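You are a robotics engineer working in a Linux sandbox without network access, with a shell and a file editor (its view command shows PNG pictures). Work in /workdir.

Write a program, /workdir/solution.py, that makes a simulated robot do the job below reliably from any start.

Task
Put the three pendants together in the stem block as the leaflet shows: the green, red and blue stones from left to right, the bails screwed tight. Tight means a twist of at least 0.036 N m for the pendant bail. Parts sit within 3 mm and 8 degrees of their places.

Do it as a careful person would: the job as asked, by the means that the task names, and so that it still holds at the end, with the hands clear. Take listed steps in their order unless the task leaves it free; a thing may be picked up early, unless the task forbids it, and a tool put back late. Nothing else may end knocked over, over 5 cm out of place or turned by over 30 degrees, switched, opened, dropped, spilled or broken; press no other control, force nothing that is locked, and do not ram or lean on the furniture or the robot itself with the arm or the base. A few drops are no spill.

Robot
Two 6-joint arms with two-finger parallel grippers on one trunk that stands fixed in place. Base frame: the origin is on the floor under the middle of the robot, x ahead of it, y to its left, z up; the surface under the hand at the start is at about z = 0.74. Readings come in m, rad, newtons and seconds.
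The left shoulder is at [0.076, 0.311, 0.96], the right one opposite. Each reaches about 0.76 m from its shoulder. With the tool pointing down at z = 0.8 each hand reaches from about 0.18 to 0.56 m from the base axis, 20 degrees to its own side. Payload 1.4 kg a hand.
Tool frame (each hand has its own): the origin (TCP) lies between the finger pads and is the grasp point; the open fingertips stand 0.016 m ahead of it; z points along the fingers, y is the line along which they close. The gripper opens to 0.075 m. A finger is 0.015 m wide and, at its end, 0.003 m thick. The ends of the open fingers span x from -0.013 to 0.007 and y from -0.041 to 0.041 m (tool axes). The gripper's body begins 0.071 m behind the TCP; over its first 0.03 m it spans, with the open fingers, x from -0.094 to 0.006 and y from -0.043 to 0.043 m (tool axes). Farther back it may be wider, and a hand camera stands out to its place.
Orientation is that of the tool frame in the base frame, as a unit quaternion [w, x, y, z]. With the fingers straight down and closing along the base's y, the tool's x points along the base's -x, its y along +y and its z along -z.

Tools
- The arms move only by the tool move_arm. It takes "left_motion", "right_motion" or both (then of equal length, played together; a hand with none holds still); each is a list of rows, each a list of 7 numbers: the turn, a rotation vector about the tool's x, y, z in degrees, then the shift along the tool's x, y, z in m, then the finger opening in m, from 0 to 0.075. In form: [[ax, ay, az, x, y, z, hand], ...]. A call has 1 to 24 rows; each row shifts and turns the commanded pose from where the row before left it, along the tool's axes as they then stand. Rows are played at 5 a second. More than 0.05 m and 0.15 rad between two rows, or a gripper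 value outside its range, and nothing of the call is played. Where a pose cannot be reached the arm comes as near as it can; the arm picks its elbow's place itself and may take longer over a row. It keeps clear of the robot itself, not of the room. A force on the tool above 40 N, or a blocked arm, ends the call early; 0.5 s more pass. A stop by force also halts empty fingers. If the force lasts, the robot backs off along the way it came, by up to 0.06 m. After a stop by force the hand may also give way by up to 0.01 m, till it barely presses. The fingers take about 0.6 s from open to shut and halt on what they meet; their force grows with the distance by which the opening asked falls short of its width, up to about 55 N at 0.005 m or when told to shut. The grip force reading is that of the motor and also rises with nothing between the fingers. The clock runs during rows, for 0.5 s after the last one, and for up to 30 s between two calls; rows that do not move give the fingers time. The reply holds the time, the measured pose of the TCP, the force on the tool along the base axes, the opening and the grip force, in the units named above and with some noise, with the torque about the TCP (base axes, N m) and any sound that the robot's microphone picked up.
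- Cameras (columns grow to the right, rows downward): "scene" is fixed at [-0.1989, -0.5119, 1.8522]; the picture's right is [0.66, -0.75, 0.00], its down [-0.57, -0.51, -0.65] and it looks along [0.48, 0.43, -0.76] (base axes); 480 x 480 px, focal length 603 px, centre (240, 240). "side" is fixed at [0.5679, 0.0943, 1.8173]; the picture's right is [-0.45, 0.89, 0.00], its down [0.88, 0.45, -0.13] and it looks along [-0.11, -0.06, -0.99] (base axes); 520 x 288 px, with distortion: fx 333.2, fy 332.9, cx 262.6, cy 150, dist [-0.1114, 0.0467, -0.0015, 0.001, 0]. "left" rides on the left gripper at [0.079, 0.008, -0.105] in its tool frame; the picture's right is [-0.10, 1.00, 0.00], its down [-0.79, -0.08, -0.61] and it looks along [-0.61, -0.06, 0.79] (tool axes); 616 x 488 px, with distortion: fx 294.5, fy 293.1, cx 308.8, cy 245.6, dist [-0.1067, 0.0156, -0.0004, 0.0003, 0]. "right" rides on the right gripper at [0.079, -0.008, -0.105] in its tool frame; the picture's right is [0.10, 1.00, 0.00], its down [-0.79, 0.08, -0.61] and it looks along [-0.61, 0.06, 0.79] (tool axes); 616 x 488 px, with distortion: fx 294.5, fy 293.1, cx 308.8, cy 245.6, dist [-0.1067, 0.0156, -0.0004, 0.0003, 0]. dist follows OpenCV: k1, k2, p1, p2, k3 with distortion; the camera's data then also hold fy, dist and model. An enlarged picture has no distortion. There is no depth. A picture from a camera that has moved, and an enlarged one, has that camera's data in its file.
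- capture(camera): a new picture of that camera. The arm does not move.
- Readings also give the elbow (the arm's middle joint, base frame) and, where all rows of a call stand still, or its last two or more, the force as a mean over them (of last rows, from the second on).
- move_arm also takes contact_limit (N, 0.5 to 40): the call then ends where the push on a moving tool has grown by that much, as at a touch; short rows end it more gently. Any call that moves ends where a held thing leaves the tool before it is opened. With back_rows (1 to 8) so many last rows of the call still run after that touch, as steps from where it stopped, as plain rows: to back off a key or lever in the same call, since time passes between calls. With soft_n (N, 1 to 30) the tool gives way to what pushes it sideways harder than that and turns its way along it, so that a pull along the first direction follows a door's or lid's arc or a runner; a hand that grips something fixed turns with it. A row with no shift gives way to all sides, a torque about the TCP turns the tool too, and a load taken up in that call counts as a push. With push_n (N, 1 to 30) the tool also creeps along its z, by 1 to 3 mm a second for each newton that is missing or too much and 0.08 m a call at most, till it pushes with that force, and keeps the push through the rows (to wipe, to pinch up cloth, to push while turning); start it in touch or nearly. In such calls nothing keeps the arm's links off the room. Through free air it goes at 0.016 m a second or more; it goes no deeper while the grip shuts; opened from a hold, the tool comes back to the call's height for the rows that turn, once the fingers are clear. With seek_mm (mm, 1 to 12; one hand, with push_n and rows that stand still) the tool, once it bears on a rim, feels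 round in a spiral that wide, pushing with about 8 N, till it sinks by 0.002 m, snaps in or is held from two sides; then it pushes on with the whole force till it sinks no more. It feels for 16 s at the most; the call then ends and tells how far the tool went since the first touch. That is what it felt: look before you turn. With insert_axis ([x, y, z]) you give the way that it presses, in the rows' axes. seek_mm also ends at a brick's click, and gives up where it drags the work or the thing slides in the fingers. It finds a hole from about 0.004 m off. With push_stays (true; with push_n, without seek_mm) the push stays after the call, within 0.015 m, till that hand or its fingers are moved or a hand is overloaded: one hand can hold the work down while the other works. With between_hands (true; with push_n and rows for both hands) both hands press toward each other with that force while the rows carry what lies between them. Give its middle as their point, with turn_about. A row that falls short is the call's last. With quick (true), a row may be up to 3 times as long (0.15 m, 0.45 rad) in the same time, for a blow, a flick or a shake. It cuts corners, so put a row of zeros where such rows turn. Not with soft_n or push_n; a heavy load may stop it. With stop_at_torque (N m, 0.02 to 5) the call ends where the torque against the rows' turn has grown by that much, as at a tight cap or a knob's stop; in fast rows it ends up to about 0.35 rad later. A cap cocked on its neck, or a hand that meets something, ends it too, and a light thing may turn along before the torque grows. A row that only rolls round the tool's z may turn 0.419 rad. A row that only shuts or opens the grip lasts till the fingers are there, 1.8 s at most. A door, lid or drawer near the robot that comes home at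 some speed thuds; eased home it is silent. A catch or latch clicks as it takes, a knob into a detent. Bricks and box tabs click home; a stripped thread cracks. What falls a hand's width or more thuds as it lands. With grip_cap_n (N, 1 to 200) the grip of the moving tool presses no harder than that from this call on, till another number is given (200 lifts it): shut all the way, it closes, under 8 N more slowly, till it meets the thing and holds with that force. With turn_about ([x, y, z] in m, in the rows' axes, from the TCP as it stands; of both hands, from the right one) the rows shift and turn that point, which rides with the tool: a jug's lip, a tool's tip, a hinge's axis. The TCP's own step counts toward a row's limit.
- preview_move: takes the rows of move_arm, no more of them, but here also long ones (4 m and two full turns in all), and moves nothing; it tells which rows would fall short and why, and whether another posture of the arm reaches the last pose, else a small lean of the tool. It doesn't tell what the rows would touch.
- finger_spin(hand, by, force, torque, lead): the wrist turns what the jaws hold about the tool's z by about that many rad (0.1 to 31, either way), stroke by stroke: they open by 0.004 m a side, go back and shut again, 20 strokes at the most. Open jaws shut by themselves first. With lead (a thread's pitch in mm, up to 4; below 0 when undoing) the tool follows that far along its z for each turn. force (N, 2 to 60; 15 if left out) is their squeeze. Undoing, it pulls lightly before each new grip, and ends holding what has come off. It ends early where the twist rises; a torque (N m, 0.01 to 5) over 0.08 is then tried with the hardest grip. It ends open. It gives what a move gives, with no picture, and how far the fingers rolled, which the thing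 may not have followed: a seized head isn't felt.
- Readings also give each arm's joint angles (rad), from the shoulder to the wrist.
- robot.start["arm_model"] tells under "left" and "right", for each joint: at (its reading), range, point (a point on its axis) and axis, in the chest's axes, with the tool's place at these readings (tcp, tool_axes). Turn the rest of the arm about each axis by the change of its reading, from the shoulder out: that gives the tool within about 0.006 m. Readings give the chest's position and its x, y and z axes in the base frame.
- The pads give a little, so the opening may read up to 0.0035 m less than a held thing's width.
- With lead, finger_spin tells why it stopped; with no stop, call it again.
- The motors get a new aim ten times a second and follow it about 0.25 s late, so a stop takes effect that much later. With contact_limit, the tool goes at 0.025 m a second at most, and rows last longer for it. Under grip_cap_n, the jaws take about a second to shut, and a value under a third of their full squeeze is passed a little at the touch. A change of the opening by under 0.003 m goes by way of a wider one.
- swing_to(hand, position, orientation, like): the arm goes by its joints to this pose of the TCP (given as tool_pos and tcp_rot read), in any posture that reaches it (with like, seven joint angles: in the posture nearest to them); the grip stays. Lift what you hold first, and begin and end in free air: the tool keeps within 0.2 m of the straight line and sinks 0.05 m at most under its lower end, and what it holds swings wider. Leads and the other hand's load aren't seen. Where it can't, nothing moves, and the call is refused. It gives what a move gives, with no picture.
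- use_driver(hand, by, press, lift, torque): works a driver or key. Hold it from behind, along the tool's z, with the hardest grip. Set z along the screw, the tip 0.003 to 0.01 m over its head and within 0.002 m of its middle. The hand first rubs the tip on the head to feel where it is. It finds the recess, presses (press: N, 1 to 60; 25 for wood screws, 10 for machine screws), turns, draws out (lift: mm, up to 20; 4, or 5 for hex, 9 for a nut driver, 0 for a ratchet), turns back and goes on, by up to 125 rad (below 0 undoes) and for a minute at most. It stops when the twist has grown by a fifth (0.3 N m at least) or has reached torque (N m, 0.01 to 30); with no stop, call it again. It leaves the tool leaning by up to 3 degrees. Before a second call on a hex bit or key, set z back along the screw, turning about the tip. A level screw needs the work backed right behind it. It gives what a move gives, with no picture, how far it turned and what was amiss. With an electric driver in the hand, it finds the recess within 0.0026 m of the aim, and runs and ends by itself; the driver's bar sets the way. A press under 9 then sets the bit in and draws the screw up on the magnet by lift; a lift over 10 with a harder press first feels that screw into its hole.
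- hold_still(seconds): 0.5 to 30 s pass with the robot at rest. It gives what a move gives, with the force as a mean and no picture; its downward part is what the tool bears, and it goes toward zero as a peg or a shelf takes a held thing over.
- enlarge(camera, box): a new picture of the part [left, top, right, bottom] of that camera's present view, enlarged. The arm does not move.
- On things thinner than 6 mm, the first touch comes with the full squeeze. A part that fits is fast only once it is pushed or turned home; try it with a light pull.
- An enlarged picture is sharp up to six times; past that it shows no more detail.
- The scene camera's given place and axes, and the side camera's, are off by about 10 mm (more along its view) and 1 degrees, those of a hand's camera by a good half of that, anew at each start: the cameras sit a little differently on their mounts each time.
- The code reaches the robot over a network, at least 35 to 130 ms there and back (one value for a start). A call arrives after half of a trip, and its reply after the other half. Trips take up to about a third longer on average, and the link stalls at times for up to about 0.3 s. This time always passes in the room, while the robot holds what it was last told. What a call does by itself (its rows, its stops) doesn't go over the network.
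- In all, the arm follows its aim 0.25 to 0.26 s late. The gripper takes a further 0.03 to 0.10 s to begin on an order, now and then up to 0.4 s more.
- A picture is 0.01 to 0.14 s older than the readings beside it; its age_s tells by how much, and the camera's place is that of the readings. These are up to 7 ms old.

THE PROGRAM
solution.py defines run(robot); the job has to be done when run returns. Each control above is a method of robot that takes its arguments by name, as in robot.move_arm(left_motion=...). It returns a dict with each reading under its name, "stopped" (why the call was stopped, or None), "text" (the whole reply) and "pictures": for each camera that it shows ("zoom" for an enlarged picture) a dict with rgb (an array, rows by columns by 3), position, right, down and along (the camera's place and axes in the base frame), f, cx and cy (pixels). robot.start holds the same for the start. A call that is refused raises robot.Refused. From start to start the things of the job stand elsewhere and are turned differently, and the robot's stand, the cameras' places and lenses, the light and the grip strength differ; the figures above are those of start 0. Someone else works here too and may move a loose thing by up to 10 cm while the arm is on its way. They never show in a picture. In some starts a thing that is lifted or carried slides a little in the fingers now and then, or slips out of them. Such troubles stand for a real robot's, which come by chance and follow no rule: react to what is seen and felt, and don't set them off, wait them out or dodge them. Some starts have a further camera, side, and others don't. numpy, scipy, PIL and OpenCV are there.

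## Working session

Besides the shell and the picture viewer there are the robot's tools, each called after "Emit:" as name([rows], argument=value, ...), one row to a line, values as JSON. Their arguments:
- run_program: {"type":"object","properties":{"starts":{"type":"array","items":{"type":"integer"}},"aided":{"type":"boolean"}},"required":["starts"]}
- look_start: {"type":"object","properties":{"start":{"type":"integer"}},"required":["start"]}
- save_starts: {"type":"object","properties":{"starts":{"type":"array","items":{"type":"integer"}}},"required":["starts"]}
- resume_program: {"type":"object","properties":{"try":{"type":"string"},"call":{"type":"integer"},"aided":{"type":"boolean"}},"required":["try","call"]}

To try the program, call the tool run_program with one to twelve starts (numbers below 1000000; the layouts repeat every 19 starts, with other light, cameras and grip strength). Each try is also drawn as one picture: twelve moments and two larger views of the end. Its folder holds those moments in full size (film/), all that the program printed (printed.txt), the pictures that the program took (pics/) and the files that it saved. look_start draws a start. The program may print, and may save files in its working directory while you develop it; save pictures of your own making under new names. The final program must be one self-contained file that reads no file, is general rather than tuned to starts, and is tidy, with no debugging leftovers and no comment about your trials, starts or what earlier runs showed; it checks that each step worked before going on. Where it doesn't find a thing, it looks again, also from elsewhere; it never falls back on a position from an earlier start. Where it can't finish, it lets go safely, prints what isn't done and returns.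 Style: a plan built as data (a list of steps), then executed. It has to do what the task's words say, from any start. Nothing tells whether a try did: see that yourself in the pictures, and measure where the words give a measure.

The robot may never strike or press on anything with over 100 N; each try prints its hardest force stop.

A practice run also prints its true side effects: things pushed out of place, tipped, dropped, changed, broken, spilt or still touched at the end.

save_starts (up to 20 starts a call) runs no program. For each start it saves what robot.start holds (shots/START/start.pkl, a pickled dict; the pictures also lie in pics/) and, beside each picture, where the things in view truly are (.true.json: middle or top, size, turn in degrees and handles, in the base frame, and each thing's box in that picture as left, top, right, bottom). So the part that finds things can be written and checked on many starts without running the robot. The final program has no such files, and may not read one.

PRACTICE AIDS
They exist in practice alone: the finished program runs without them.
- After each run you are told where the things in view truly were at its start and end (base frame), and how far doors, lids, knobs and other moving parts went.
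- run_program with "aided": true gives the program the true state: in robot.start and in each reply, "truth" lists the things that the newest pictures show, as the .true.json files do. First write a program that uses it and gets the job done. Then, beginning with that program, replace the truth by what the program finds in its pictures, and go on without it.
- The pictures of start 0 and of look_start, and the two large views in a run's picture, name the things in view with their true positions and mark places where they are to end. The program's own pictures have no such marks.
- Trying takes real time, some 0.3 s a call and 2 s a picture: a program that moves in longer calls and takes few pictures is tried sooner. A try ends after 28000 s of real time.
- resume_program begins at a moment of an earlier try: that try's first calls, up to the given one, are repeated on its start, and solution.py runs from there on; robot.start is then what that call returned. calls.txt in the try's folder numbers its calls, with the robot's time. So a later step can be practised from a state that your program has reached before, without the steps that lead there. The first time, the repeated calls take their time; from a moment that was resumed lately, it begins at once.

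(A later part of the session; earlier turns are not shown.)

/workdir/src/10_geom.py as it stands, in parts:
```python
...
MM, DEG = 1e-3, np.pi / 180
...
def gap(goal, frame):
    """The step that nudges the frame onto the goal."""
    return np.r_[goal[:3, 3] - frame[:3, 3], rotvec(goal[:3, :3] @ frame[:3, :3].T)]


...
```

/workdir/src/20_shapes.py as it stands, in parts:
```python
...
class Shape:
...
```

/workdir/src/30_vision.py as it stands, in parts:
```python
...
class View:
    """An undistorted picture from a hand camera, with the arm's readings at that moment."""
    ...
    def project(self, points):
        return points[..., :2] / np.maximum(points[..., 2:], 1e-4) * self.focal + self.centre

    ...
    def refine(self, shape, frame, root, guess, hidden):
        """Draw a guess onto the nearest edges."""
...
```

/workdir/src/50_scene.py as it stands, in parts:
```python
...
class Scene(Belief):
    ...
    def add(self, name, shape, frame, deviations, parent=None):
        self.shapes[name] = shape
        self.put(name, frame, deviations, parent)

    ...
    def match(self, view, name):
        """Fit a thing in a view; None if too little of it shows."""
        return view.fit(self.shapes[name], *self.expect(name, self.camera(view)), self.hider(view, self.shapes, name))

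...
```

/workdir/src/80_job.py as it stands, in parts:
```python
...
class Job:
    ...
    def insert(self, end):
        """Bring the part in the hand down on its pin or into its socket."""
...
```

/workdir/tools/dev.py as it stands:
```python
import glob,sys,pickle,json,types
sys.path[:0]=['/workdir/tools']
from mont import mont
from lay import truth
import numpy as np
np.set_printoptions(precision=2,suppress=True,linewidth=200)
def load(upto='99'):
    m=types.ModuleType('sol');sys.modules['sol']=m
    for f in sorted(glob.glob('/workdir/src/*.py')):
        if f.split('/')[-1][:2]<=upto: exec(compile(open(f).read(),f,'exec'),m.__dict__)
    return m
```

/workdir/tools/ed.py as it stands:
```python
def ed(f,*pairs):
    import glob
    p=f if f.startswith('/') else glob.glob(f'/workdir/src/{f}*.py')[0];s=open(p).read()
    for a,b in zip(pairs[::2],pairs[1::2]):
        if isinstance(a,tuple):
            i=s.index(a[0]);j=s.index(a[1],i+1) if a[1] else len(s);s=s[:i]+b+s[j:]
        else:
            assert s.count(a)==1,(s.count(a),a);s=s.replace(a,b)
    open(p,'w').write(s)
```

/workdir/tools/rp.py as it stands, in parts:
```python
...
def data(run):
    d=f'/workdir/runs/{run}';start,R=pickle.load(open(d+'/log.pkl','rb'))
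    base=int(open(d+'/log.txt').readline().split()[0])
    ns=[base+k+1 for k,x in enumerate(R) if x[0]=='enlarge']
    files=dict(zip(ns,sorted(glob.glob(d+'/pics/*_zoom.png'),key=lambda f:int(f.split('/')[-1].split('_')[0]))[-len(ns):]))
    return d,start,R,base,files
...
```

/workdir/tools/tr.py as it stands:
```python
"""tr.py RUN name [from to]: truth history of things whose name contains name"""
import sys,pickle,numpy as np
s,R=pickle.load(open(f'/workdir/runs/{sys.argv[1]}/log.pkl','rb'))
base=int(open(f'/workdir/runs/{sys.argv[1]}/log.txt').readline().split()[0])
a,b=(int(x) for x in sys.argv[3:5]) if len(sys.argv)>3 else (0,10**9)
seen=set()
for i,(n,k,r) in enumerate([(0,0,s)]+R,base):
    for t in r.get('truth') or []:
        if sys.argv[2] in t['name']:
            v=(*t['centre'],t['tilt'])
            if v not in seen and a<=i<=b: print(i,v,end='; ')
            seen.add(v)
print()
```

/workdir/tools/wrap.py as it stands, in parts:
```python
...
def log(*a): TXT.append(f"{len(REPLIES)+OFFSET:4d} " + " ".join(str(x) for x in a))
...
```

View /workdir/tmp/m.png

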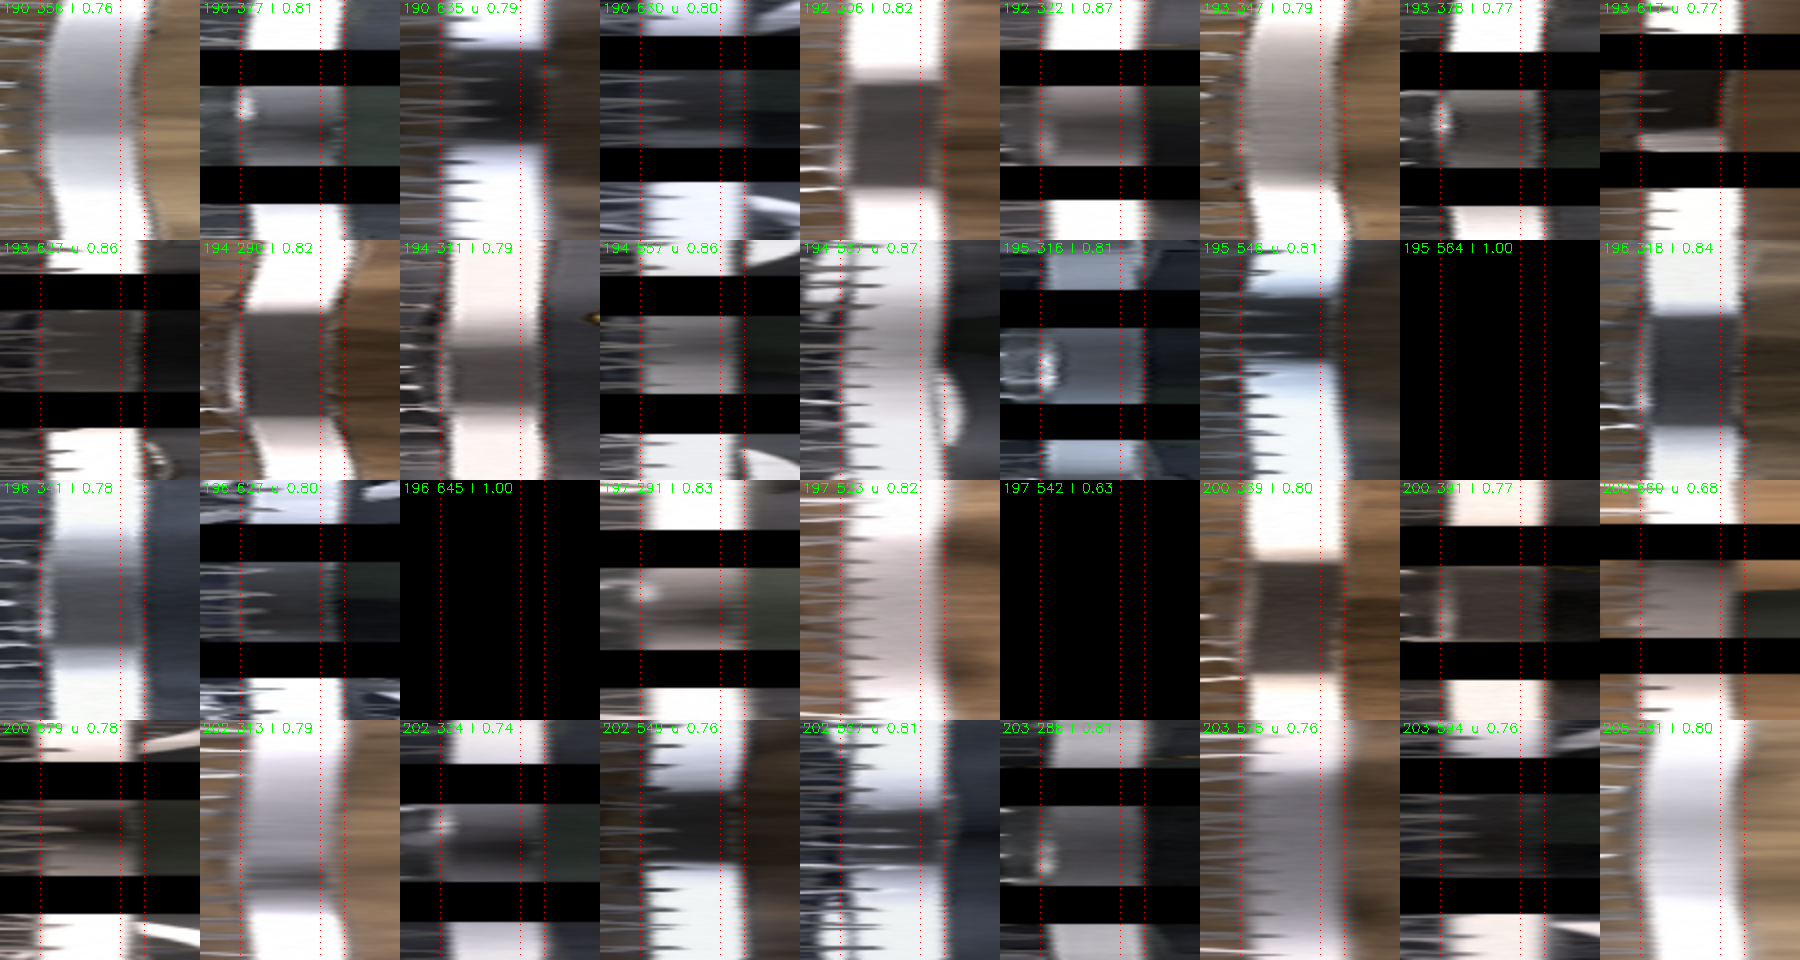

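```bash
cd /workdir && cat > tmp/d4.py <<'E'
import sys;sys.path.insert(0,'/workdir/tools')
from rp import *
m=load('30')
C=sum((pickle.load(open(f,'rb')) for f in sorted(glob.glob('/workdir/tmp/domes_*.pkl'))),[])
seen=set();cases=[]
for c in C:
    if (c['run'],c['n'],c['name']) in seen: continue
    seen.add((c['run'],c['n'],c['name']))
    cases.append(c)
bad=[c for c in cases if c['sup']<.6]
cases=cases[::4]+bad
for c in cases:
    v=m.View(dict(rgb=np.array(Image.open(c['file']).convert('RGB')),f=c['f'],cx=c['c'][0]+.5,cy=c['c'][1]+.5),'l',None)
    mask=np.unpackbits(c['mask'])[:np.prod(c['shape'])].reshape(c['shape'])
    c['v']=v;c['h']=lambda p,v=v,mask=mask: mask[tuple(np.clip(np.round(v.project(p)/2).astype(int),0,np.array(mask.shape[::-1])-1).T[::-1])]>0
    w,V=np.linalg.eigh(c['cov']);c['root']=V*np.sqrt(np.maximum(w,1e-14));c['g']=np.linalg.solve(c['root'],m.gap(c['fit'],c['fr']))
def dome(up,ro,ri,rs,rh,zt=-2.45,zh=4.4,zi=2.6,rhi=4.75):
    L=m.lathe
    outside=[L((r,up*z)) for r,z in ((ro,zt),(ri,zt),(rh,zh))]
    inside=[L((r,up*z)) for r,z in ((ro,-4.5),(ri,-4.5),(rhi,zi))]
    prof=[(r,up*z) for r,z in ((rs,-4.5),(rs,zt),(14,1),(10,2.7),(4.75,4.4))]
    return m.Shape([L(*prof)],*(outside,inside)[::up])
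def ev(*a):
    S={1:dome(1,*a),-1:dome(-1,*a)};out=[]
    for c in cases:
        f=c['v'].refine(S[1 if 'upper' in c['name'] else -1],c['fr'],c['root'],c['g'],c['h'])
        out.append((f.support,f.surprise,'upper' in c['name'],m.gap(f.frame,c['fr'])[2]*1e3) if f else (np.nan,)*4)
    o=np.array(out);u=o[:,2]==1
    print(a,'upper',np.nanpercentile(o[u,0],[5,50]),'lower',np.nanpercentile(o[~u,0],[5,50]),'sur',np.nanmean(o[:,1]).round(2),'dz',np.nanmedian(o[:,3]).round(2),'bad',o[-len(bad):,0])
print([(c['run'][-3:],c['n'],c['name'].split()[1]) for c in bad])
for a in eval(sys.argv[1]): ev(*a)
E
time python tmp/d4.py "[(20.6,18,20.6,4.75),(20.45,18.15,20.45,4.75),(20.45,18.15,20.55,4.75),(20.45,18.2,20.5,4.75),(20.4,18.2,20.4,4.75),(20.35,18.05,20.4,4.75),(20.55,18.25,20.55,4.75),(20.45,18.15,20.45,4.5,-2.45,4.4,2.6,4.5),(20.45,18.15,20.45,5,-2.45,4.4,2.6,5),(20.45,18.15,20.45,4.75,-2.2),(20.45,18.15,20.45,4.75,-2.7),(20.45,18.15,20.45,4.75,-3.0)]"
```

```text
[('190', 655, 'lower'), ('190', 660, 'lower'), ('190', 667, 'lower'), ('192', 543, 'upper'), ('196', 627, 'lower'), ('197', 536, 'lower'), ('203', 594, 'lower')]
(20.6, 18, 20.6, 4.75) upper [0.66 0.8 ] lower [0.5  0.79] sur 1.04 dz -0.11 bad [0.54 0.49 0.33 0.46 0.57 0.55 0.55]
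(20.45, 18.15, 20.45, 4.75) upper [0.78 0.89] lower [0.43 0.92] sur 1.02 dz -0.11 bad [0.69 0.41 0.35 0.68 0.5  0.5  0.51]
(20.45, 18.15, 20.55, 4.75) upper [0.76 0.85] lower [0.45 0.9 ] sur 1.04 dz -0.1 bad [0.61 0.45 0.29 0.59 0.53 0.47 0.5 ]
(20.45, 18.2, 20.5, 4.75) upper [0.78 0.88] lower [0.47 0.91] sur 1.03 dz -0.05 bad [0.71 0.47 0.43 0.71 0.52 0.47 0.51]
(20.4, 18.2, 20.4, 4.75) upper [0.76 0.88] lower [0.51 0.93] sur 1.02 dz -0.1 bad [0.7  0.4   nan 0.83 0.5  0.66 0.57]
(20.35, 18.05, 20.4, 4.75) upper [0.78 0.88] lower [0.44 0.92] sur 1.12 dz -0.29 bad [0.58 0.43  nan 0.82 0.44 0.44 0.48]
(20.55, 18.25, 20.55, 4.75) upper [0.75 0.87] lower [0.46 0.91] sur 1.06 dz 0.1 bad [0.98 0.44 0.37 0.39 0.53 0.62 0.62]
(20.45, 18.15, 20.45, 4.5, -2.45, 4.4, 2.6, 4.5) upper [0.75 0.86] lower [0.43 0.89] sur 1.01 dz 0.02 bad [0.69 0.41 0.35 0.84 0.5  0.5  0.51]
(20.45, 18.15, 20.45, 5, -2.45, 4.4, 2.6, 5) upper [0.76 0.87] lower [0.43 0.91] sur 1.06 dz -0.2 bad [0.69 0.41 0.35 0.61 0.5  0.5  0.51]
(20.45, 18.15, 20.45, 4.75, -2.2) upper [0.76 0.88] lower [0.41 0.92] sur 1.02 dz -0.13 bad [0.59 0.39 0.31 0.65 0.49 0.47 0.48]
(20.45, 18.15, 20.45, 4.75, -2.7) upper [0.78 0.89] lower [0.5  0.93] sur 1.05 dz -0.16 bad [0.74 0.45  nan 0.71 0.49 0.62 0.59]
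(20.45, 18.15, 20.45, 4.75, -3.0) upper [0.77 0.9 ] lower [0.54 0.97] sur 1.07 dz -0.16 bad [0.88 0.5   nan 0.71 0.52 0.91 0.7 ]
real	0m8.353s
user	0m8.178s
sys	0m0.158s
```

```bash
cd /workdir && python tmp/d4.py "[(20.42,18.2,20.42,4.7,z,4.4,zi,4.8) for z in (-2.7,-2.9,-3.1,-3.3,-3.6) for zi in (2.6,)]+[(20.42,18.2,20.42,4.7,-3,zh,zi,4.8) for zh,zi in ((3.8,2.0),(4.1,2.3),(4.4,2.6),(4.7,2.9))]+[(20.42,18.2,20.5,4.7,-3.1,4.2,2.6,4.8),(20.35,18.15,20.35,4.7,-3,4.2,2.6,4.8)]"; grep -h -A8 '"left upper dome\|upper dome' shots/0/pics/*right*.true.json | head -30
```

```text
[('190', 655, 'lower'), ('190', 660, 'lower'), ('190', 667, 'lower'), ('192', 543, 'upper'), ('196', 627, 'lower'), ('197', 536, 'lower'), ('203', 594, 'lower')]
(20.42, 18.2, 20.42, 4.7, -2.7, 4.4, 2.6, 4.8) upper [0.81 0.89] lower [0.51 0.93] sur 1.05 dz -0.11 bad [0.74 0.44  nan 0.86 0.5  0.69 0.63]
(20.42, 18.2, 20.42, 4.7, -2.9, 4.4, 2.6, 4.8) upper [0.8 0.9] lower [0.58 0.95] sur 1.06 dz -0.14 bad [0.78 0.55  nan 0.85 0.57 0.78 0.69]
(20.42, 18.2, 20.42, 4.7, -3.1, 4.4, 2.6, 4.8) upper [0.77 0.88] lower [0.72 0.97] sur 1.06 dz -0.16 bad [0.84 0.62  nan 0.88 0.72 0.87 0.73]
(20.42, 18.2, 20.42, 4.7, -3.3, 4.4, 2.6, 4.8) upper [0.73 0.88] lower [0.84 0.98] sur 1.07 dz -0.18 bad [0.9  0.62  nan 0.87 0.85 0.96 0.83]
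(20.42, 18.2, 20.42, 4.7, -3.6, 4.4, 2.6, 4.8) upper [0.7  0.88] lower [0.89 0.98] sur 1.09 dz -0.16 bad [0.95 0.71  nan 0.89 0.97 1.   0.94]
(20.42, 18.2, 20.42, 4.7, -3, 3.8, 2.0, 4.8) upper [0.75 0.89] lower [0.62 0.94] sur 1.02 dz -0.15 bad [0.8  0.58  nan 0.86 0.6  0.83 0.71]
(20.42, 18.2, 20.42, 4.7, -3, 4.1, 2.3, 4.8) upper [0.75 0.89] lower [0.62 0.95] sur 1.03 dz -0.12 bad [0.8  0.58  nan 0.85 0.6  0.83 0.71]
(20.42, 18.2, 20.42, 4.7, -3, 4.4, 2.6, 4.8) upper [0.77 0.88] lower [0.62 0.96] sur 1.06 dz -0.15 bad [0.8  0.58  nan 0.85 0.6  0.83 0.71]
(20.42, 18.2, 20.42, 4.7, -3, 4.7, 2.9, 4.8) upper [0.8  0.89] lower [0.62 0.96] sur 1.09 dz -0.14 bad [0.8  0.58  nan 0.81 0.6  0.83 0.71]
(20.42, 18.2, 20.5, 4.7, -3.1, 4.2, 2.6, 4.8) upper [0.81 0.9 ] lower [0.55 0.92] sur 1.07 dz -0.15 bad [0.73 0.54  nan 0.83 0.51 0.69 0.7 ]
(20.35, 18.15, 20.35, 4.7, -3, 4.2, 2.6, 4.8) upper [0.7  0.88] lower [0.68 0.95] sur 1.09 dz -0.25 bad [0.76 0.5   nan 0.88 0.87 0.75 0.68]
```

```bash
cd /workdir && cp -r src old/src_v6 && cat > tmp/e.py <<'E'
import sys;sys.path.insert(0,'/workdir/tools')
from ed import ed
ed('20',"((20.6, -2.45), (18, -2.45), (4.75, 4.4))]","((20.4, -2.8), (18.2, -2.8), (4.7, 4.4))]",
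"((20.6, -4.5), (18, -4.5), (4.75, 2.6))]","((20.4, -4.5), (18.2, -4.5), (4.8, 2.6))]",
"((20.6, -4.5), (20.6, -2.45), (14, 1), (10, 2.7), (4.75, 4.4))]","((20.4, -4.5), (20.4, -2.8), (14, 1), (10, 2.7), (4.7, 4.4))]",
"BAIL_OVER_DOME = 20 * MM  # from middle to middle, where the thread takes\n","")
E
python tmp/e.py; cat > tmp/st.py <<'E'
import re,glob,sys,numpy as np,collections
np.set_printoptions(precision=2,suppress=True)
D=collections.defaultdict(dict)
for f in sorted(glob.glob(f'/workdir/runs/{sys.argv[1]}*/log.txt')):
    for l in open(f):
        x=re.match(r' *(\d+) fit (\w+) ?(.*): sup (\S+) sur (\S+)',l)
        if x:
            k=(f.split('/')[-2][9:],int(x[1]),x[2]);d=D[x[3] or x[2]];d[k]=max(d.get(k,0),float(x[4])-.01*float(x[5])**2)
for k,d in D.items():
    print(k,len(d),np.percentile(list(d.values()),[1,5,25,50,75]),[ (a[0],a[1],round(b,2)) for a,b in sorted(d.items(),key=lambda x:x[1])[:6]])
E
python tmp/st.py 029; python tools/sw.py 029 | cut -c1-200; W=200 tools/lg 029_start200 135 156
```

```text
190 18 19  -129/-1 -34/0 -13!/0 -1!/0 tilt 2 lift 2
190 19 19  -129/0 -33/0 -20!/0 -1!/0 tilt 1 lift 1
190 20 19  -129/0 -37/0 -8!/0 -11!/0 tilt 2 lift 1
193 18 19  -131/0 -53/0 -15!/0 -1!/0 tilt 3 lift 1
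193 19 19  -132/-1 -57/0 -1!/0 -19!/0 tilt 2 lift 1
193 20 20  -132/-1 -55/0 -15!/0 -12!/0 tilt 2 lift 1
194 18 19  -131/0 -50/0 -1!/0 -2!/0 tilt 2 lift 2
194 19 19  -131/0 -36/-1 -16!/0 -12!/0 tilt 2 lift 1
194 20 19  -129/0 -48/0 -17!/0 -5!/0 tilt 2 lift 2
195 18 19  -112/-1 -31/-1 -9!/1 -6!/0 tilt 2 lift 1
195 19 19  -127/-1 -13/0 -15!/0 0!/-1 tilt 2 lift 1
195 20 19  -128/0 -25/0 -8!/1 -4!/-1 tilt 2 lift 2
196 18 20  -57/-1 -27!/0 -8!/-1 0!/0 tilt 2 lift 1
196 19 19  -129/-1 -35/-1 -9!/0 -4!/-1 tilt 2 lift 1
196 20 19  -132/0 -56/0 -3!/0 -2!/0 tilt 2 lift 2
197 18 20  -26/-1 -2!/1 -13/-1 -6!/0 tilt 1 lift 2
197 19 21  -28/-1 0/-1 -17!/0 -1!/0 tilt 5 lift 1
197 20 19  -130/-1 -26/0 -10!/0 -5!/0 tilt 3 lift 3
200 18 19  -126/-2 -13/1 -9!/0 -4!/0 tilt 2 lift 2
200 19 19  -124/0 -9/0 -2!/0 -5!/1 tilt 1 lift 1
200 20 19  -135/-1 -21/1 -3!/0 -1!/0 tilt 4 lift 1
202 18 19  -130/0 -45/0 -4!/0 -2!/0 tilt 1 lift 1
202 19 19  -131/-1 -57/-1 -8!/0 -8!/0 tilt 3 lift 2
202 20 19  -132/0 -56/0 -5!/0 -7!/-1 tilt 2 lift 1
203 18 19  -128/-1 -40/0 -21!/0 0!/0 tilt 2 lift 1
203 19 19  -130/0 -45/0 -4!/0 0!/-1 tilt 1 lift 2
203 20 20  -49/0 -35!/0 -2!/0 -2!/1 tilt 2 lift 1
205 18 22  -28/-1 0/0 -1!/-1 0!/0 tilt 2 lift 1
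205 19 20  -34/0 -20!/0 -22!/0 0!/1 tilt 2 lift 1
205 20 19  -132/-1 -62/-1 -3!/1 -7!/1 tilt 1 lift 2
207 18 20  -115/0 -11/-1 -6!/0 -1!/0 tilt 2 lift 1
207 19 19  -132/0 -49/0 -5!/0 -1!/1 tilt 2 lift 1
207 20 19  -133/-1 -62/0 -5!/0 -3!/1 tilt 2 lift 3
 149 !! move_arm stopped in row 2 (left hand): the force on the tool passed its limit at 40 N (the readings are from after the stop); the commanded pose is now the measured one t: 226.0 | left joints 
 149 TROUBLE the left arm stopped: stopped in row 2 (left hand): the force on the tool passed its limit at 40 N (the readings are from after the stop); the commanded pose is now the measured one
 149 RECOVER
 150 grip l (0.068,) -> 68.0 0.0
 151 glide l miss [0.5 2.5 0.6] [1. 0.1 -0.4] z 98.0 F [-0.3, 1.0, -2.0] Tz -0.03 w 68.0
 155 travel l [250. 420. 950.] tilt 0 miss [0.8 1. 0.1] w 68.0
 156 travel l [394.9 285.7 1040.] tilt 25 miss [0.1 1. -0.] w 68.0
```

```bash
cd /workdir && head -c 1500 runs/029_start200/log.txt; echo; W=200 tools/lg 029_start200 118 136; sed -n 128,152p runs/029_start200/calls.txt | cut -c1-200; cat > tmp/d5.py <<'E'
import sys;sys.path.insert(0,'/workdir/tools')
from rp import *
d,start,R,base,files=data(sys.argv[1]);s=sys.argv[4]
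for n in range(int(sys.argv[2]),int(sys.argv[3])+1):
    nm,a,r=R[n-base-1]
    if nm=='enlarge':continue
    print(n,len(a.get(s+'_motion',[])),np.array(r[s+'_tool_pos'])*1e3,r[s+'_force'],r[s+'_gripper_width'],np.round(r[s+'_joint angles'],2),r['stopped'])
E
python tmp/d5.py 029_start200 126 151 left; python tools/tr.py 029_start200 block 120 160
```

```text
   0 STEP 0 look round t 0
   3   travel l [250. 420. 950.] tilt 0 miss [-0.6 -0.3  0.1] w 75.0
   6   travel r [ 250. -420.  950.] tilt 0 miss [-0.6  0.2 -0.5] w 75.0
  40   travel l [250. 420. 950.] tilt 0 miss [ 0.2 -0.9 -0.2] w 75.0
  73     fit left board: sup 0.96 sur 1.6 d [  7.3   1.2 -18.1] [-1.2  3.6 -1.1] 
  73     fit left board: sup 0.92 sur 1.4 d [ 1.9  3.6 -1.8] [-0.6  1.4  0.4] 
  73     fit left board: sup 0.95 sur 0.5 d [0.7 0.3 0.4] [ 0.  -0.1 -0.1] 
  73     fit left board: sup 0.95 sur 0.7 d [1.4 1.4 0.5] [ 0.1 -0.1  0. ] 
  73     fit left board: sup 0.99 sur 0.5 d [ 0.8 -0.2  0.7] [ 0.  -0.1 -0. ] 
  73     fit left board: sup 1.00 sur 0.7 d [-1.2  0.2 -1.1] [-0.   0.2  0. ] 
  73     fit left board: sup 0.93 sur 0.6 d [-1.1  0.6 -0.9] [-0.   0.1  0.1] 
  73     fit left board: sup 0.96 sur 1.1 d [ 0.8 -1.9  0.2] [-0.1 -0.1 -0.2] 
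  73     fit left board: sup 0.67 sur 0.5 d [-0.4  0.8  0. ] [ 0.  -0.   0.1] 
  73     fit left board: sup 0.96 sur 0.4 d [-0.6  0.6 -0.4] [-0.   0.   0.1] 
  73     fit right board: sup 1.00 sur 1.7 d [ 11.6   2.2 -10.3] [-3.   1.  -2.3] 
  73     fit right board: sup 0.98 sur 0.6 d [-0.3  0.   0. ] [ 0.4  0.5 -0.2] 
  73     fit right board: sup 0.99 sur 0.8 d [ 0.9 -0.  -0.4] [-0.1 -0.2  0.1] 
  73     fit right board: sup 0.93 sur 1.2 d [ 1.8 -1.8  0.6] [-0.2 -0.1 -0.3] 
  73     fit right board: sup 1.00 sur 0.4 d [0.  0.3 0.3] [ 0.  -0.   0.1] 
  73     fit right board: sup 1.00 sur 0.6 d [ 0.7 -0.9  0.5] [-0.1 -0.1 -0.
 119 travel l [499.8 17.5 800.6] tilt 30 miss [-0.3 -0.7 1.5] w 70.0
 120 fit block: sup 0.82 sur 1.3 d [0. 0.5 0.8] [0.2 -0. -0.] 
 120 = block in None [500. 13.6 740.] axis [0. 0.] yaw -86.9
 121 glide l miss [0.1 -0.9 0.8] [-0.1 -0. -0.1] z 29.2 F [1.7, 0.5, 2.0] Tz 0.02 w 70.0
 122 fit block: sup 0.91 sur 0.5 d [-0.1 0.2 -0.1] [0. 0. -0.] 
 122 = block in None [500. 13.5 740.] axis [0. 0.] yaw -86.9
 123 glide l miss [0.2 -0.5 -0.] [-0.1 0.1 -0.] z 10.0 F [0.4, 0.8, 0.9] Tz -0.01 w 70.0
 125 grip l (0,) -> 55.0 54.0
128 204.8 s move_arm
129 205.8 s move_arm
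130 207.0 s move_arm
131 207.9 s move_arm
132 208.9 s move_arm
133 209.9 s move_arm
134 211.0 s move_arm
135 211.9 s move_arm
136 212.8 s move_arm
137 213.8 s move_arm
138 214.8 s move_arm
139 215.8 s move_arm
140 216.6 s move_arm
141 217.6 s move_arm
142 218.8 s move_arm
143 219.7 s move_arm
144 220.7 s move_arm
145 221.8 s move_arm
146 222.8 s move_arm
147 223.9 s move_arm
148 224.9 s move_arm
149 226.0 s move_arm
150 227.7 s move_arm
151 229.9 s move_arm
152 230.7 s swing_to
126 2 [499.4  18.4 758.9] [8.0, -1.9, 0.3] 0.055 [ 0.48  1.05  0.    1.16  0.67  1.09 -0.97] None
127 2 [493.9  23.  758.2] [4.8, -1.4, -1.1] 0.055 [ 0.48  0.99  0.    1.28  0.56  1.1  -0.89] None
128 2 [483.5  23.6 757.4] [6.0, -3.8, -3.4] 0.055 [ 0.5   0.95  0.    1.36  0.49  1.15 -0.73] None
129 2 [478.4  20.9 757.6] [4.6, -4.4, -2.5] 0.055 [ 0.51  0.93  0.    1.4   0.45  1.19 -0.59] None
130 2 [488.7  30.5 755.9] [7.4, -9.4, -5.8] 0.0553 [ 0.5   0.9   0.    1.48  0.32  1.28 -0.43] None
131 2 [482.   48.3 755.9] [8.6, -9.3, -8.5] 0.055 [ 0.47  0.85  0.    1.58  0.27  1.27 -0.43] None
132 2 [466.3  64.6 755.4] [8.2, -7.1, -7.2] 0.0553 [ 0.47  0.78  0.    1.7   0.21  1.33 -0.35] None
133 2 [453.3  77.7 755. ] [7.4, -6.2, -8.2] 0.055 [ 0.46  0.74  0.    1.8   0.17  1.34 -0.34] None
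134 2 [439.7  89.5 754.8] [5.8, -6.4, -7.0] 0.055 [ 0.45  0.69  0.    1.89  0.13  1.34 -0.35] None
135 1 [429.   92.1 754.8] [8.8, -4.7, -8.2] 0.055 [ 0.47  0.65  0.    1.95  0.08  1.39 -0.26] None
136 2 [418.1  99.2 754.5] [8.8, -4.8, -6.7] 0.055 [ 0.47  0.62  0.    2.03  0.04  1.4  -0.22] None
137 2 [400.4 110.4 754.7] [9.4, -5.0, -12.4] 0.0553 [ 0.46  0.57  0.    2.12  0.    1.4  -0.22] None
138 2 [388.8 122.1 754.6] [5.4, -4.8, -9.0] 0.055 [ 0.44  0.53  0.    2.19 -0.02  1.38 -0.26] None
139 2 [376.7 135.1 754.6] [6.0, -5.9, -8.9] 0.055 [ 0.42  0.49  0.    2.26 -0.05  1.37 -0.28] None
140 1 [369.  138.9 754.3] [8.0, -3.8, -11.7] 0.0553 [ 0.42  0.47  0.    2.31 -0.08  1.38 -0.27] None
141 2 [356.6 141.7 754.8] [5.7, -3.2, -10.9] 0.055 [ 0.42  0.44  0.    2.35 -0.08  1.35 -0.34] None
142 2 [345.9 130.8 755.5] [6.7, 0.0, -12.5] 0.055 [ 0.45  0.44  0.    2.35 -0.05  1.29 -0.47] None
143 2 [336.4 122.7 756.1] [5.7, 2.6, -4.9] 0.055 [ 0.48  0.43  0.    2.35 -0.02  1.26 -0.56] None
144 2 [321.8 109.6 756.7] [4.7, 4.2, -4.5] 0.055 [ 0.53  0.42  0.    2.35  0.02  1.22 -0.66] None
145 2 [314.2  99.8 756.6] [-0.9, 7.2, -2.8] 0.0553 [ 0.57  0.43  0.    2.33  0.04  1.22 -0.63] None
146 2 [314.1  98.5 757.5] [2.7, 14.3, 4.7] 0.055 [ 0.58  0.44  0.    2.3   0.09  1.24 -0.62] None
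147 3 [313.1  96.2 757.5] [-1.4, 20.8, 12.3] 0.0553 [ 0.61  0.45  0.    2.28  0.12  1.28 -0.6 ] None
148 2 [312.4  93.9 756.4] [-3.1, 27.3, 23.3] 0.056 [ 0.64  0.47  0.    2.24  0.17  1.34 -0.56] None
149 2 [315.   98.5 755.2] [2.0, 1.2, -0.8] 0.056 [ 0.65  0.48  0.    2.22  0.19  1.4  -0.55] stopped in row 2 (left hand): the force on the tool passed its limit at 40 N (the readings are from after the stop); the commanded pose is now the measured one
150 2 [313.2  96.2 755.2] [0.2, 1.8, 0.0] 0.068 [ 0.65  0.48  0.    2.22  0.19  1.39 -0.54] None
151 8 [313.2  94.1 843.9] [-0.3, 1.0, -2.0] 0.068 [ 0.65  0.24  0.    2.11  0.52  1.38 -0.53] None
125 (0.5, 0.009, 0.75, 0); 126 (0.499, 0.009, 0.751, 2); 127 (0.493, 0.011, 0.751, 2); 128 (0.482, 0.011, 0.75, 0); 129 (0.476, 0.008, 0.751, 2); 130 (0.487, 0.017, 0.75, 0); 131 (0.481, 0.035, 0.75, 1); 132 (0.467, 0.053, 0.75, 0); 133 (0.454, 0.066, 0.75, 0); 134 (0.441, 0.079, 0.75, 0); 135 (0.431, 0.083, 0.75, 0); 136 (0.421, 0.09, 0.75, 0); 137 (0.403, 0.101, 0.75, 0); 138 (0.392, 0.113, 0.75, 0); 139 (0.379, 0.126, 0.75, 0); 140 (0.372, 0.131, 0.75, 0); 141 (0.361, 0.135, 0.75, 0); 142 (0.35, 0.124, 0.75, 1); 143 (0.341, 0.116, 0.751, 2); 144 (0.325, 0.102, 0.751, 2); 145 (0.318, 0.092, 0.75, 0); 147 (0.317, 0.091, 0.75, 1); 150 (0.317, 0.091, 0.75, 0); 
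```

```bash
cd /workdir && cat > tmp/d6.py <<'E'
import sys;sys.path.insert(0,'/workdir/tools')
from rp import *
d,start,R,base,files=data(sys.argv[1])
def show(T):
    for t in T:
        if not any(k in t['name'] for k in ('dome','stem ')) : print({k:(np.round(v,3).tolist() if isinstance(v,(list,float)) else v) for k,v in t.items() if k not in('box','handles')})
for n in map(int,sys.argv[2:]):
    T=(start if n==0 else R[n-base-1][2])['truth'];print(n,type(T));show(T)
E
python tmp/d6.py 029_start200 0 147 | cut -c1-170; python tools/rp.py 029_start200 166 168 170 172 174 176 raw w=500
```

```text
0 <class 'list'>
{'name': 'pendant stem', 'centre': [0.591, 0.362, 0.774], 'size': [0.012, 0.012, 0.05], 'yaw': -80.0, 'tilt': 0, 'foot_top_z': [0.749, 0.799]}
{'name': 'green stone bead', 'centre': [0.542, 0.065, 0.746], 'size': [0.013, 0.013, 0.013], 'yaw': -80.0, 'tilt': 83, 'foot_top_z': [0.737, 0.756]}
{'name': 'pendant stem', 'centre': [0.603, 0.293, 0.774], 'size': [0.012, 0.012, 0.05], 'yaw': -80.0, 'tilt': 0, 'foot_top_z': [0.749, 0.799]}
{'name': 'red stone bead', 'centre': [0.446, 0.363, 0.755], 'size': [0.013, 0.013, 0.013], 'yaw': 118.0, 'tilt': 0, 'foot_top_z': [0.749, 0.762]}
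{'name': 'pendant stem', 'centre': [0.615, 0.224, 0.774], 'size': [0.012, 0.012, 0.05], 'yaw': -80.0, 'tilt': 0, 'foot_top_z': [0.749, 0.799]}
{'name': 'blue stone bead', 'centre': [0.433, -0.005, 0.746], 'size': [0.013, 0.013, 0.013], 'yaw': -10.0, 'tilt': 0, 'foot_top_z': [0.74, 0.753]}
{'name': 'pendant bail', 'centre': [0.557, -0.116, 0.746], 'size': [0.012, 0.012, 0.024], 'yaw': -179.0, 'tilt': 89, 'foot_top_z': [0.737, 0.755]}
{'name': 'pendant bail', 'centre': [0.493, -0.309, 0.761], 'size': [0.012, 0.012, 0.024], 'yaw': -123.0, 'tilt': 0, 'foot_top_z': [0.749, 0.773]}
{'name': 'pendant bail', 'centre': [0.447, -0.382, 0.746], 'size': [0.012, 0.012, 0.024], 'yaw': 13.0, 'tilt': 89, 'foot_top_z': [0.74, 0.753]}
147 <class 'list'>
{'name': 'pendant stem', 'centre': [0.591, 0.362, 0.774], 'size': [0.012, 0.012, 0.05], 'yaw': -80.0, 'tilt': 0, 'foot_top_z': [0.749, 0.799]}
{'name': 'green stone bead', 'centre': [0.542, 0.065, 0.746], 'size': [0.013, 0.013, 0.013], 'yaw': -80.0, 'tilt': 83, 'foot_top_z': [0.737, 0.756]}
{'name': 'pendant stem', 'centre': [0.603, 0.293, 0.774], 'size': [0.012, 0.012, 0.05], 'yaw': -80.0, 'tilt': 0, 'foot_top_z': [0.749, 0.799]}
{'name': 'red stone bead', 'centre': [0.446, 0.363, 0.755], 'size': [0.013, 0.013, 0.013], 'yaw': 118.0, 'tilt': 0, 'foot_top_z': [0.749, 0.762]}
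{'name': 'pendant stem', 'centre': [0.615, 0.224, 0.774], 'size': [0.012, 0.012, 0.05], 'yaw': -80.0, 'tilt': 0, 'foot_top_z': [0.749, 0.799]}
{'name': 'blue stone bead', 'centre': [0.433, -0.005, 0.746], 'size': [0.013, 0.013, 0.013], 'yaw': -10.0, 'tilt': 0, 'foot_top_z': [0.74, 0.753]}
{'name': 'pendant bail', 'centre': [0.557, -0.116, 0.746], 'size': [0.012, 0.012, 0.024], 'yaw': -179.0, 'tilt': 89, 'foot_top_z': [0.737, 0.755]}
{'name': 'pendant bail', 'centre': [0.493, -0.309, 0.761], 'size': [0.012, 0.012, 0.024], 'yaw': -123.0, 'tilt': 0, 'foot_top_z': [0.749, 0.773]}
{'name': 'pendant bail', 'centre': [0.447, -0.382, 0.746], 'size': [0.012, 0.012, 0.024], 'yaw': 13.0, 'tilt': 89, 'foot_top_z': [0.74, 0.753]}
```

View /workdir/tmp/m.png

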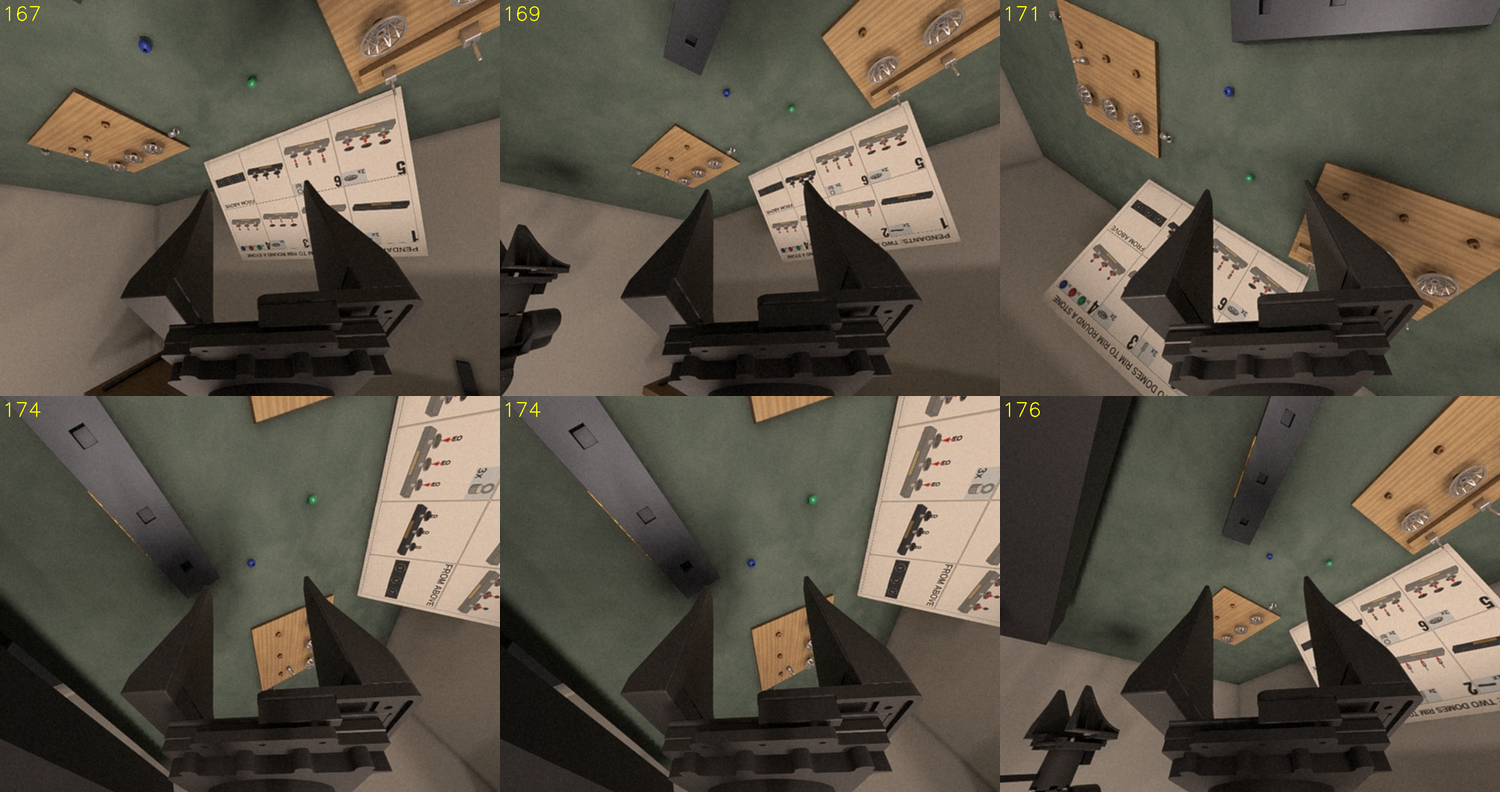

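```bash
cd /workdir && cat > tmp/d7.py <<'E'
import sys;sys.path.insert(0,'/workdir/tools')
from rp import *
for f in sorted(glob.glob('/workdir/runs/02[89]*/log.pkl')):
    d,start,R,base,files=data(f.split('/')[-2]);F=[]
    for k,(nm,a,r) in enumerate(R):
        for s in('left','right'):
            if nm=='move_arm' and s+'_motion' in a and a[s+'_motion'][-1][6]==0 and .05<r[s+'_gripper_width']<.06: F.append(r[s+'_force'])
    F=np.array(F)
    if len(F): print(f.split('/')[-2],len(F),'Fz',np.sort(F[:,2])[-4:],'Fxy',np.sort(np.hypot(*F[:,:2].T))[-4:])
E
python tmp/d7.py; sed -i 's/r. \*(\\d+) fit/r'"'"' *(\\d+) +fit/' tmp/st.py; python tmp/st.py 029
```

```text
028_start106 30 Fz [0.2 0.4 1.5 2.3] Fxy [11.52 13.18 13.4  14.28]
028_start107 20 Fz [-3.6 -2.5  0.2  0.5] Fxy [11.66 11.86 13.43 13.8 ]
028_start108 18 Fz [-1.3 -0.9  0.2  2.9] Fxy [10.02 10.53 12.53 13.25]
028_start109 35 Fz [0.7 0.7 1.4 1.9] Fxy [12.53 13.43 13.51 13.74]
028_start110 36 Fz [2.1 2.8 2.8 3.5] Fxy [11.3  11.35 12.23 13.57]
028_start111 31 Fz [0.9 1.1 1.3 2.5] Fxy [12.64 13.4  13.41 14.49]
028_start112 19 Fz [-3.6 -3.2  0.8  0.8] Fxy [ 9.28  9.58  9.59 14.94]
028_start113 19 Fz [-1.9 -1.1  0.3  1.5] Fxy [11.85 11.89 12.27 15.01]
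028_start117 40 Fz [3.5 3.6 4.1 4.3] Fxy [12.43 13.14 13.32 14.47]
028_start118 21 Fz [-0.2  0.   0.2  0.5] Fxy [12.3  12.65 13.09 13.82]
028_start120 38 Fz [-0.2 -0.1  0.2  0.3] Fxy [11.67 12.67 14.61 15.84]
028_start121 23 Fz [-0.9 -0.2  0.5  2.1] Fxy [ 8.03  9.74 11.23 11.59]
029_start190 24 Fz [0.1 0.8 1.9 2.7] Fxy [10.91 11.34 11.45 12.46]
029_start192 27 Fz [3.2 3.6 4.7 4.7] Fxy [11.49 11.67 13.08 13.99]
029_start193 43 Fz [4.9 4.9 5.  9.4] Fxy [14.   14.2  14.36 16.25]
029_start194 19 Fz [-3.  -1.3 -0.3  0.5] Fxy [11.42 12.11 12.49 12.98]
029_start195 30 Fz [2.  2.1 2.7 2.9] Fxy [10.69 11.07 11.13 13.43]
029_start196 33 Fz [-0.9 -0.3 -0.2  0.3] Fxy [11.57 12.54 13.14 13.67]
029_start197 22 Fz [-0.6 -0.2  1.1  2.3] Fxy [12.08 12.36 13.06 13.31]
029_start200 40 Fz [ 0.5  4.7 12.3 23.3] Fxy [13.51 14.55 20.85 27.48]
029_start202 33 Fz [1.6 2.  2.1 2.4] Fxy [11.24 11.54 12.6  15.13]
029_start203 18 Fz [-0.8 -0.7 -0.1  2.3] Fxy [11.08 12.53 13.76 14.06]
029_start205 26 Fz [1.3 2.9 3.5 3.8] Fxy [10.65 10.66 11.26 14.5 ]
029_start207 19 Fz [-2.6 -2.3  0.7  1.3] Fxy [11.94 13.12 13.23 14.28]
board 1069 [0.14 0.24 0.64 0.96 1.  ] [('190', 722, 0.02), ('205', 109, 0.04), ('195', 224, 0.05), ('190', 314, 0.05), ('200', 458, 0.05), ('203', 187, 0.09)]
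block 1840 [0.55 0.76 0.89 0.94 0.98] [('195', 103, 0.03), ('195', 101, 0.16), ('196', 476, 0.19), ('200', 489, 0.25), ('203', 475, 0.25), ('196', 440, 0.28)]
stone 413 [0.74 0.79 0.89 0.94 0.97] [('196', 403, 0.72), ('196', 467, 0.73), ('196', 440, 0.74), ('196', 443, 0.74), ('196', 397, 0.74), ('196', 429, 0.74)]
bail 1162 [0.66 0.72 0.79 0.82 0.86] [('190', 687, 0.47), ('207', 617, 0.56), ('197', 604, 0.59), ('195', 754, 0.59), ('190', 767, 0.6), ('205', 652, 0.62)]
stem 369 [0.7  0.79 0.89 0.93 0.96] [('202', 184, 0.57), ('207', 352, 0.59), ('197', 196, 0.68), ('190', 226, 0.7), ('193', 235, 0.71), ('197', 168, 0.71)]
lower dome 606 [0.45 0.68 0.78 0.82 0.9 ] [('192', 529, 0.18), ('190', 667, 0.19), ('197', 488, 0.19), ('195', 502, 0.21), ('195', 535, 0.3), ('192', 491, 0.43)]
upper dome 1313 [0.64 0.69 0.78 0.82 0.87] [('192', 712, 0.42), ('192', 543, 0.47), ('192', 600, 0.48), ('202', 488, 0.54), ('192', 657, 0.55), ('197', 573, 0.61)]
```

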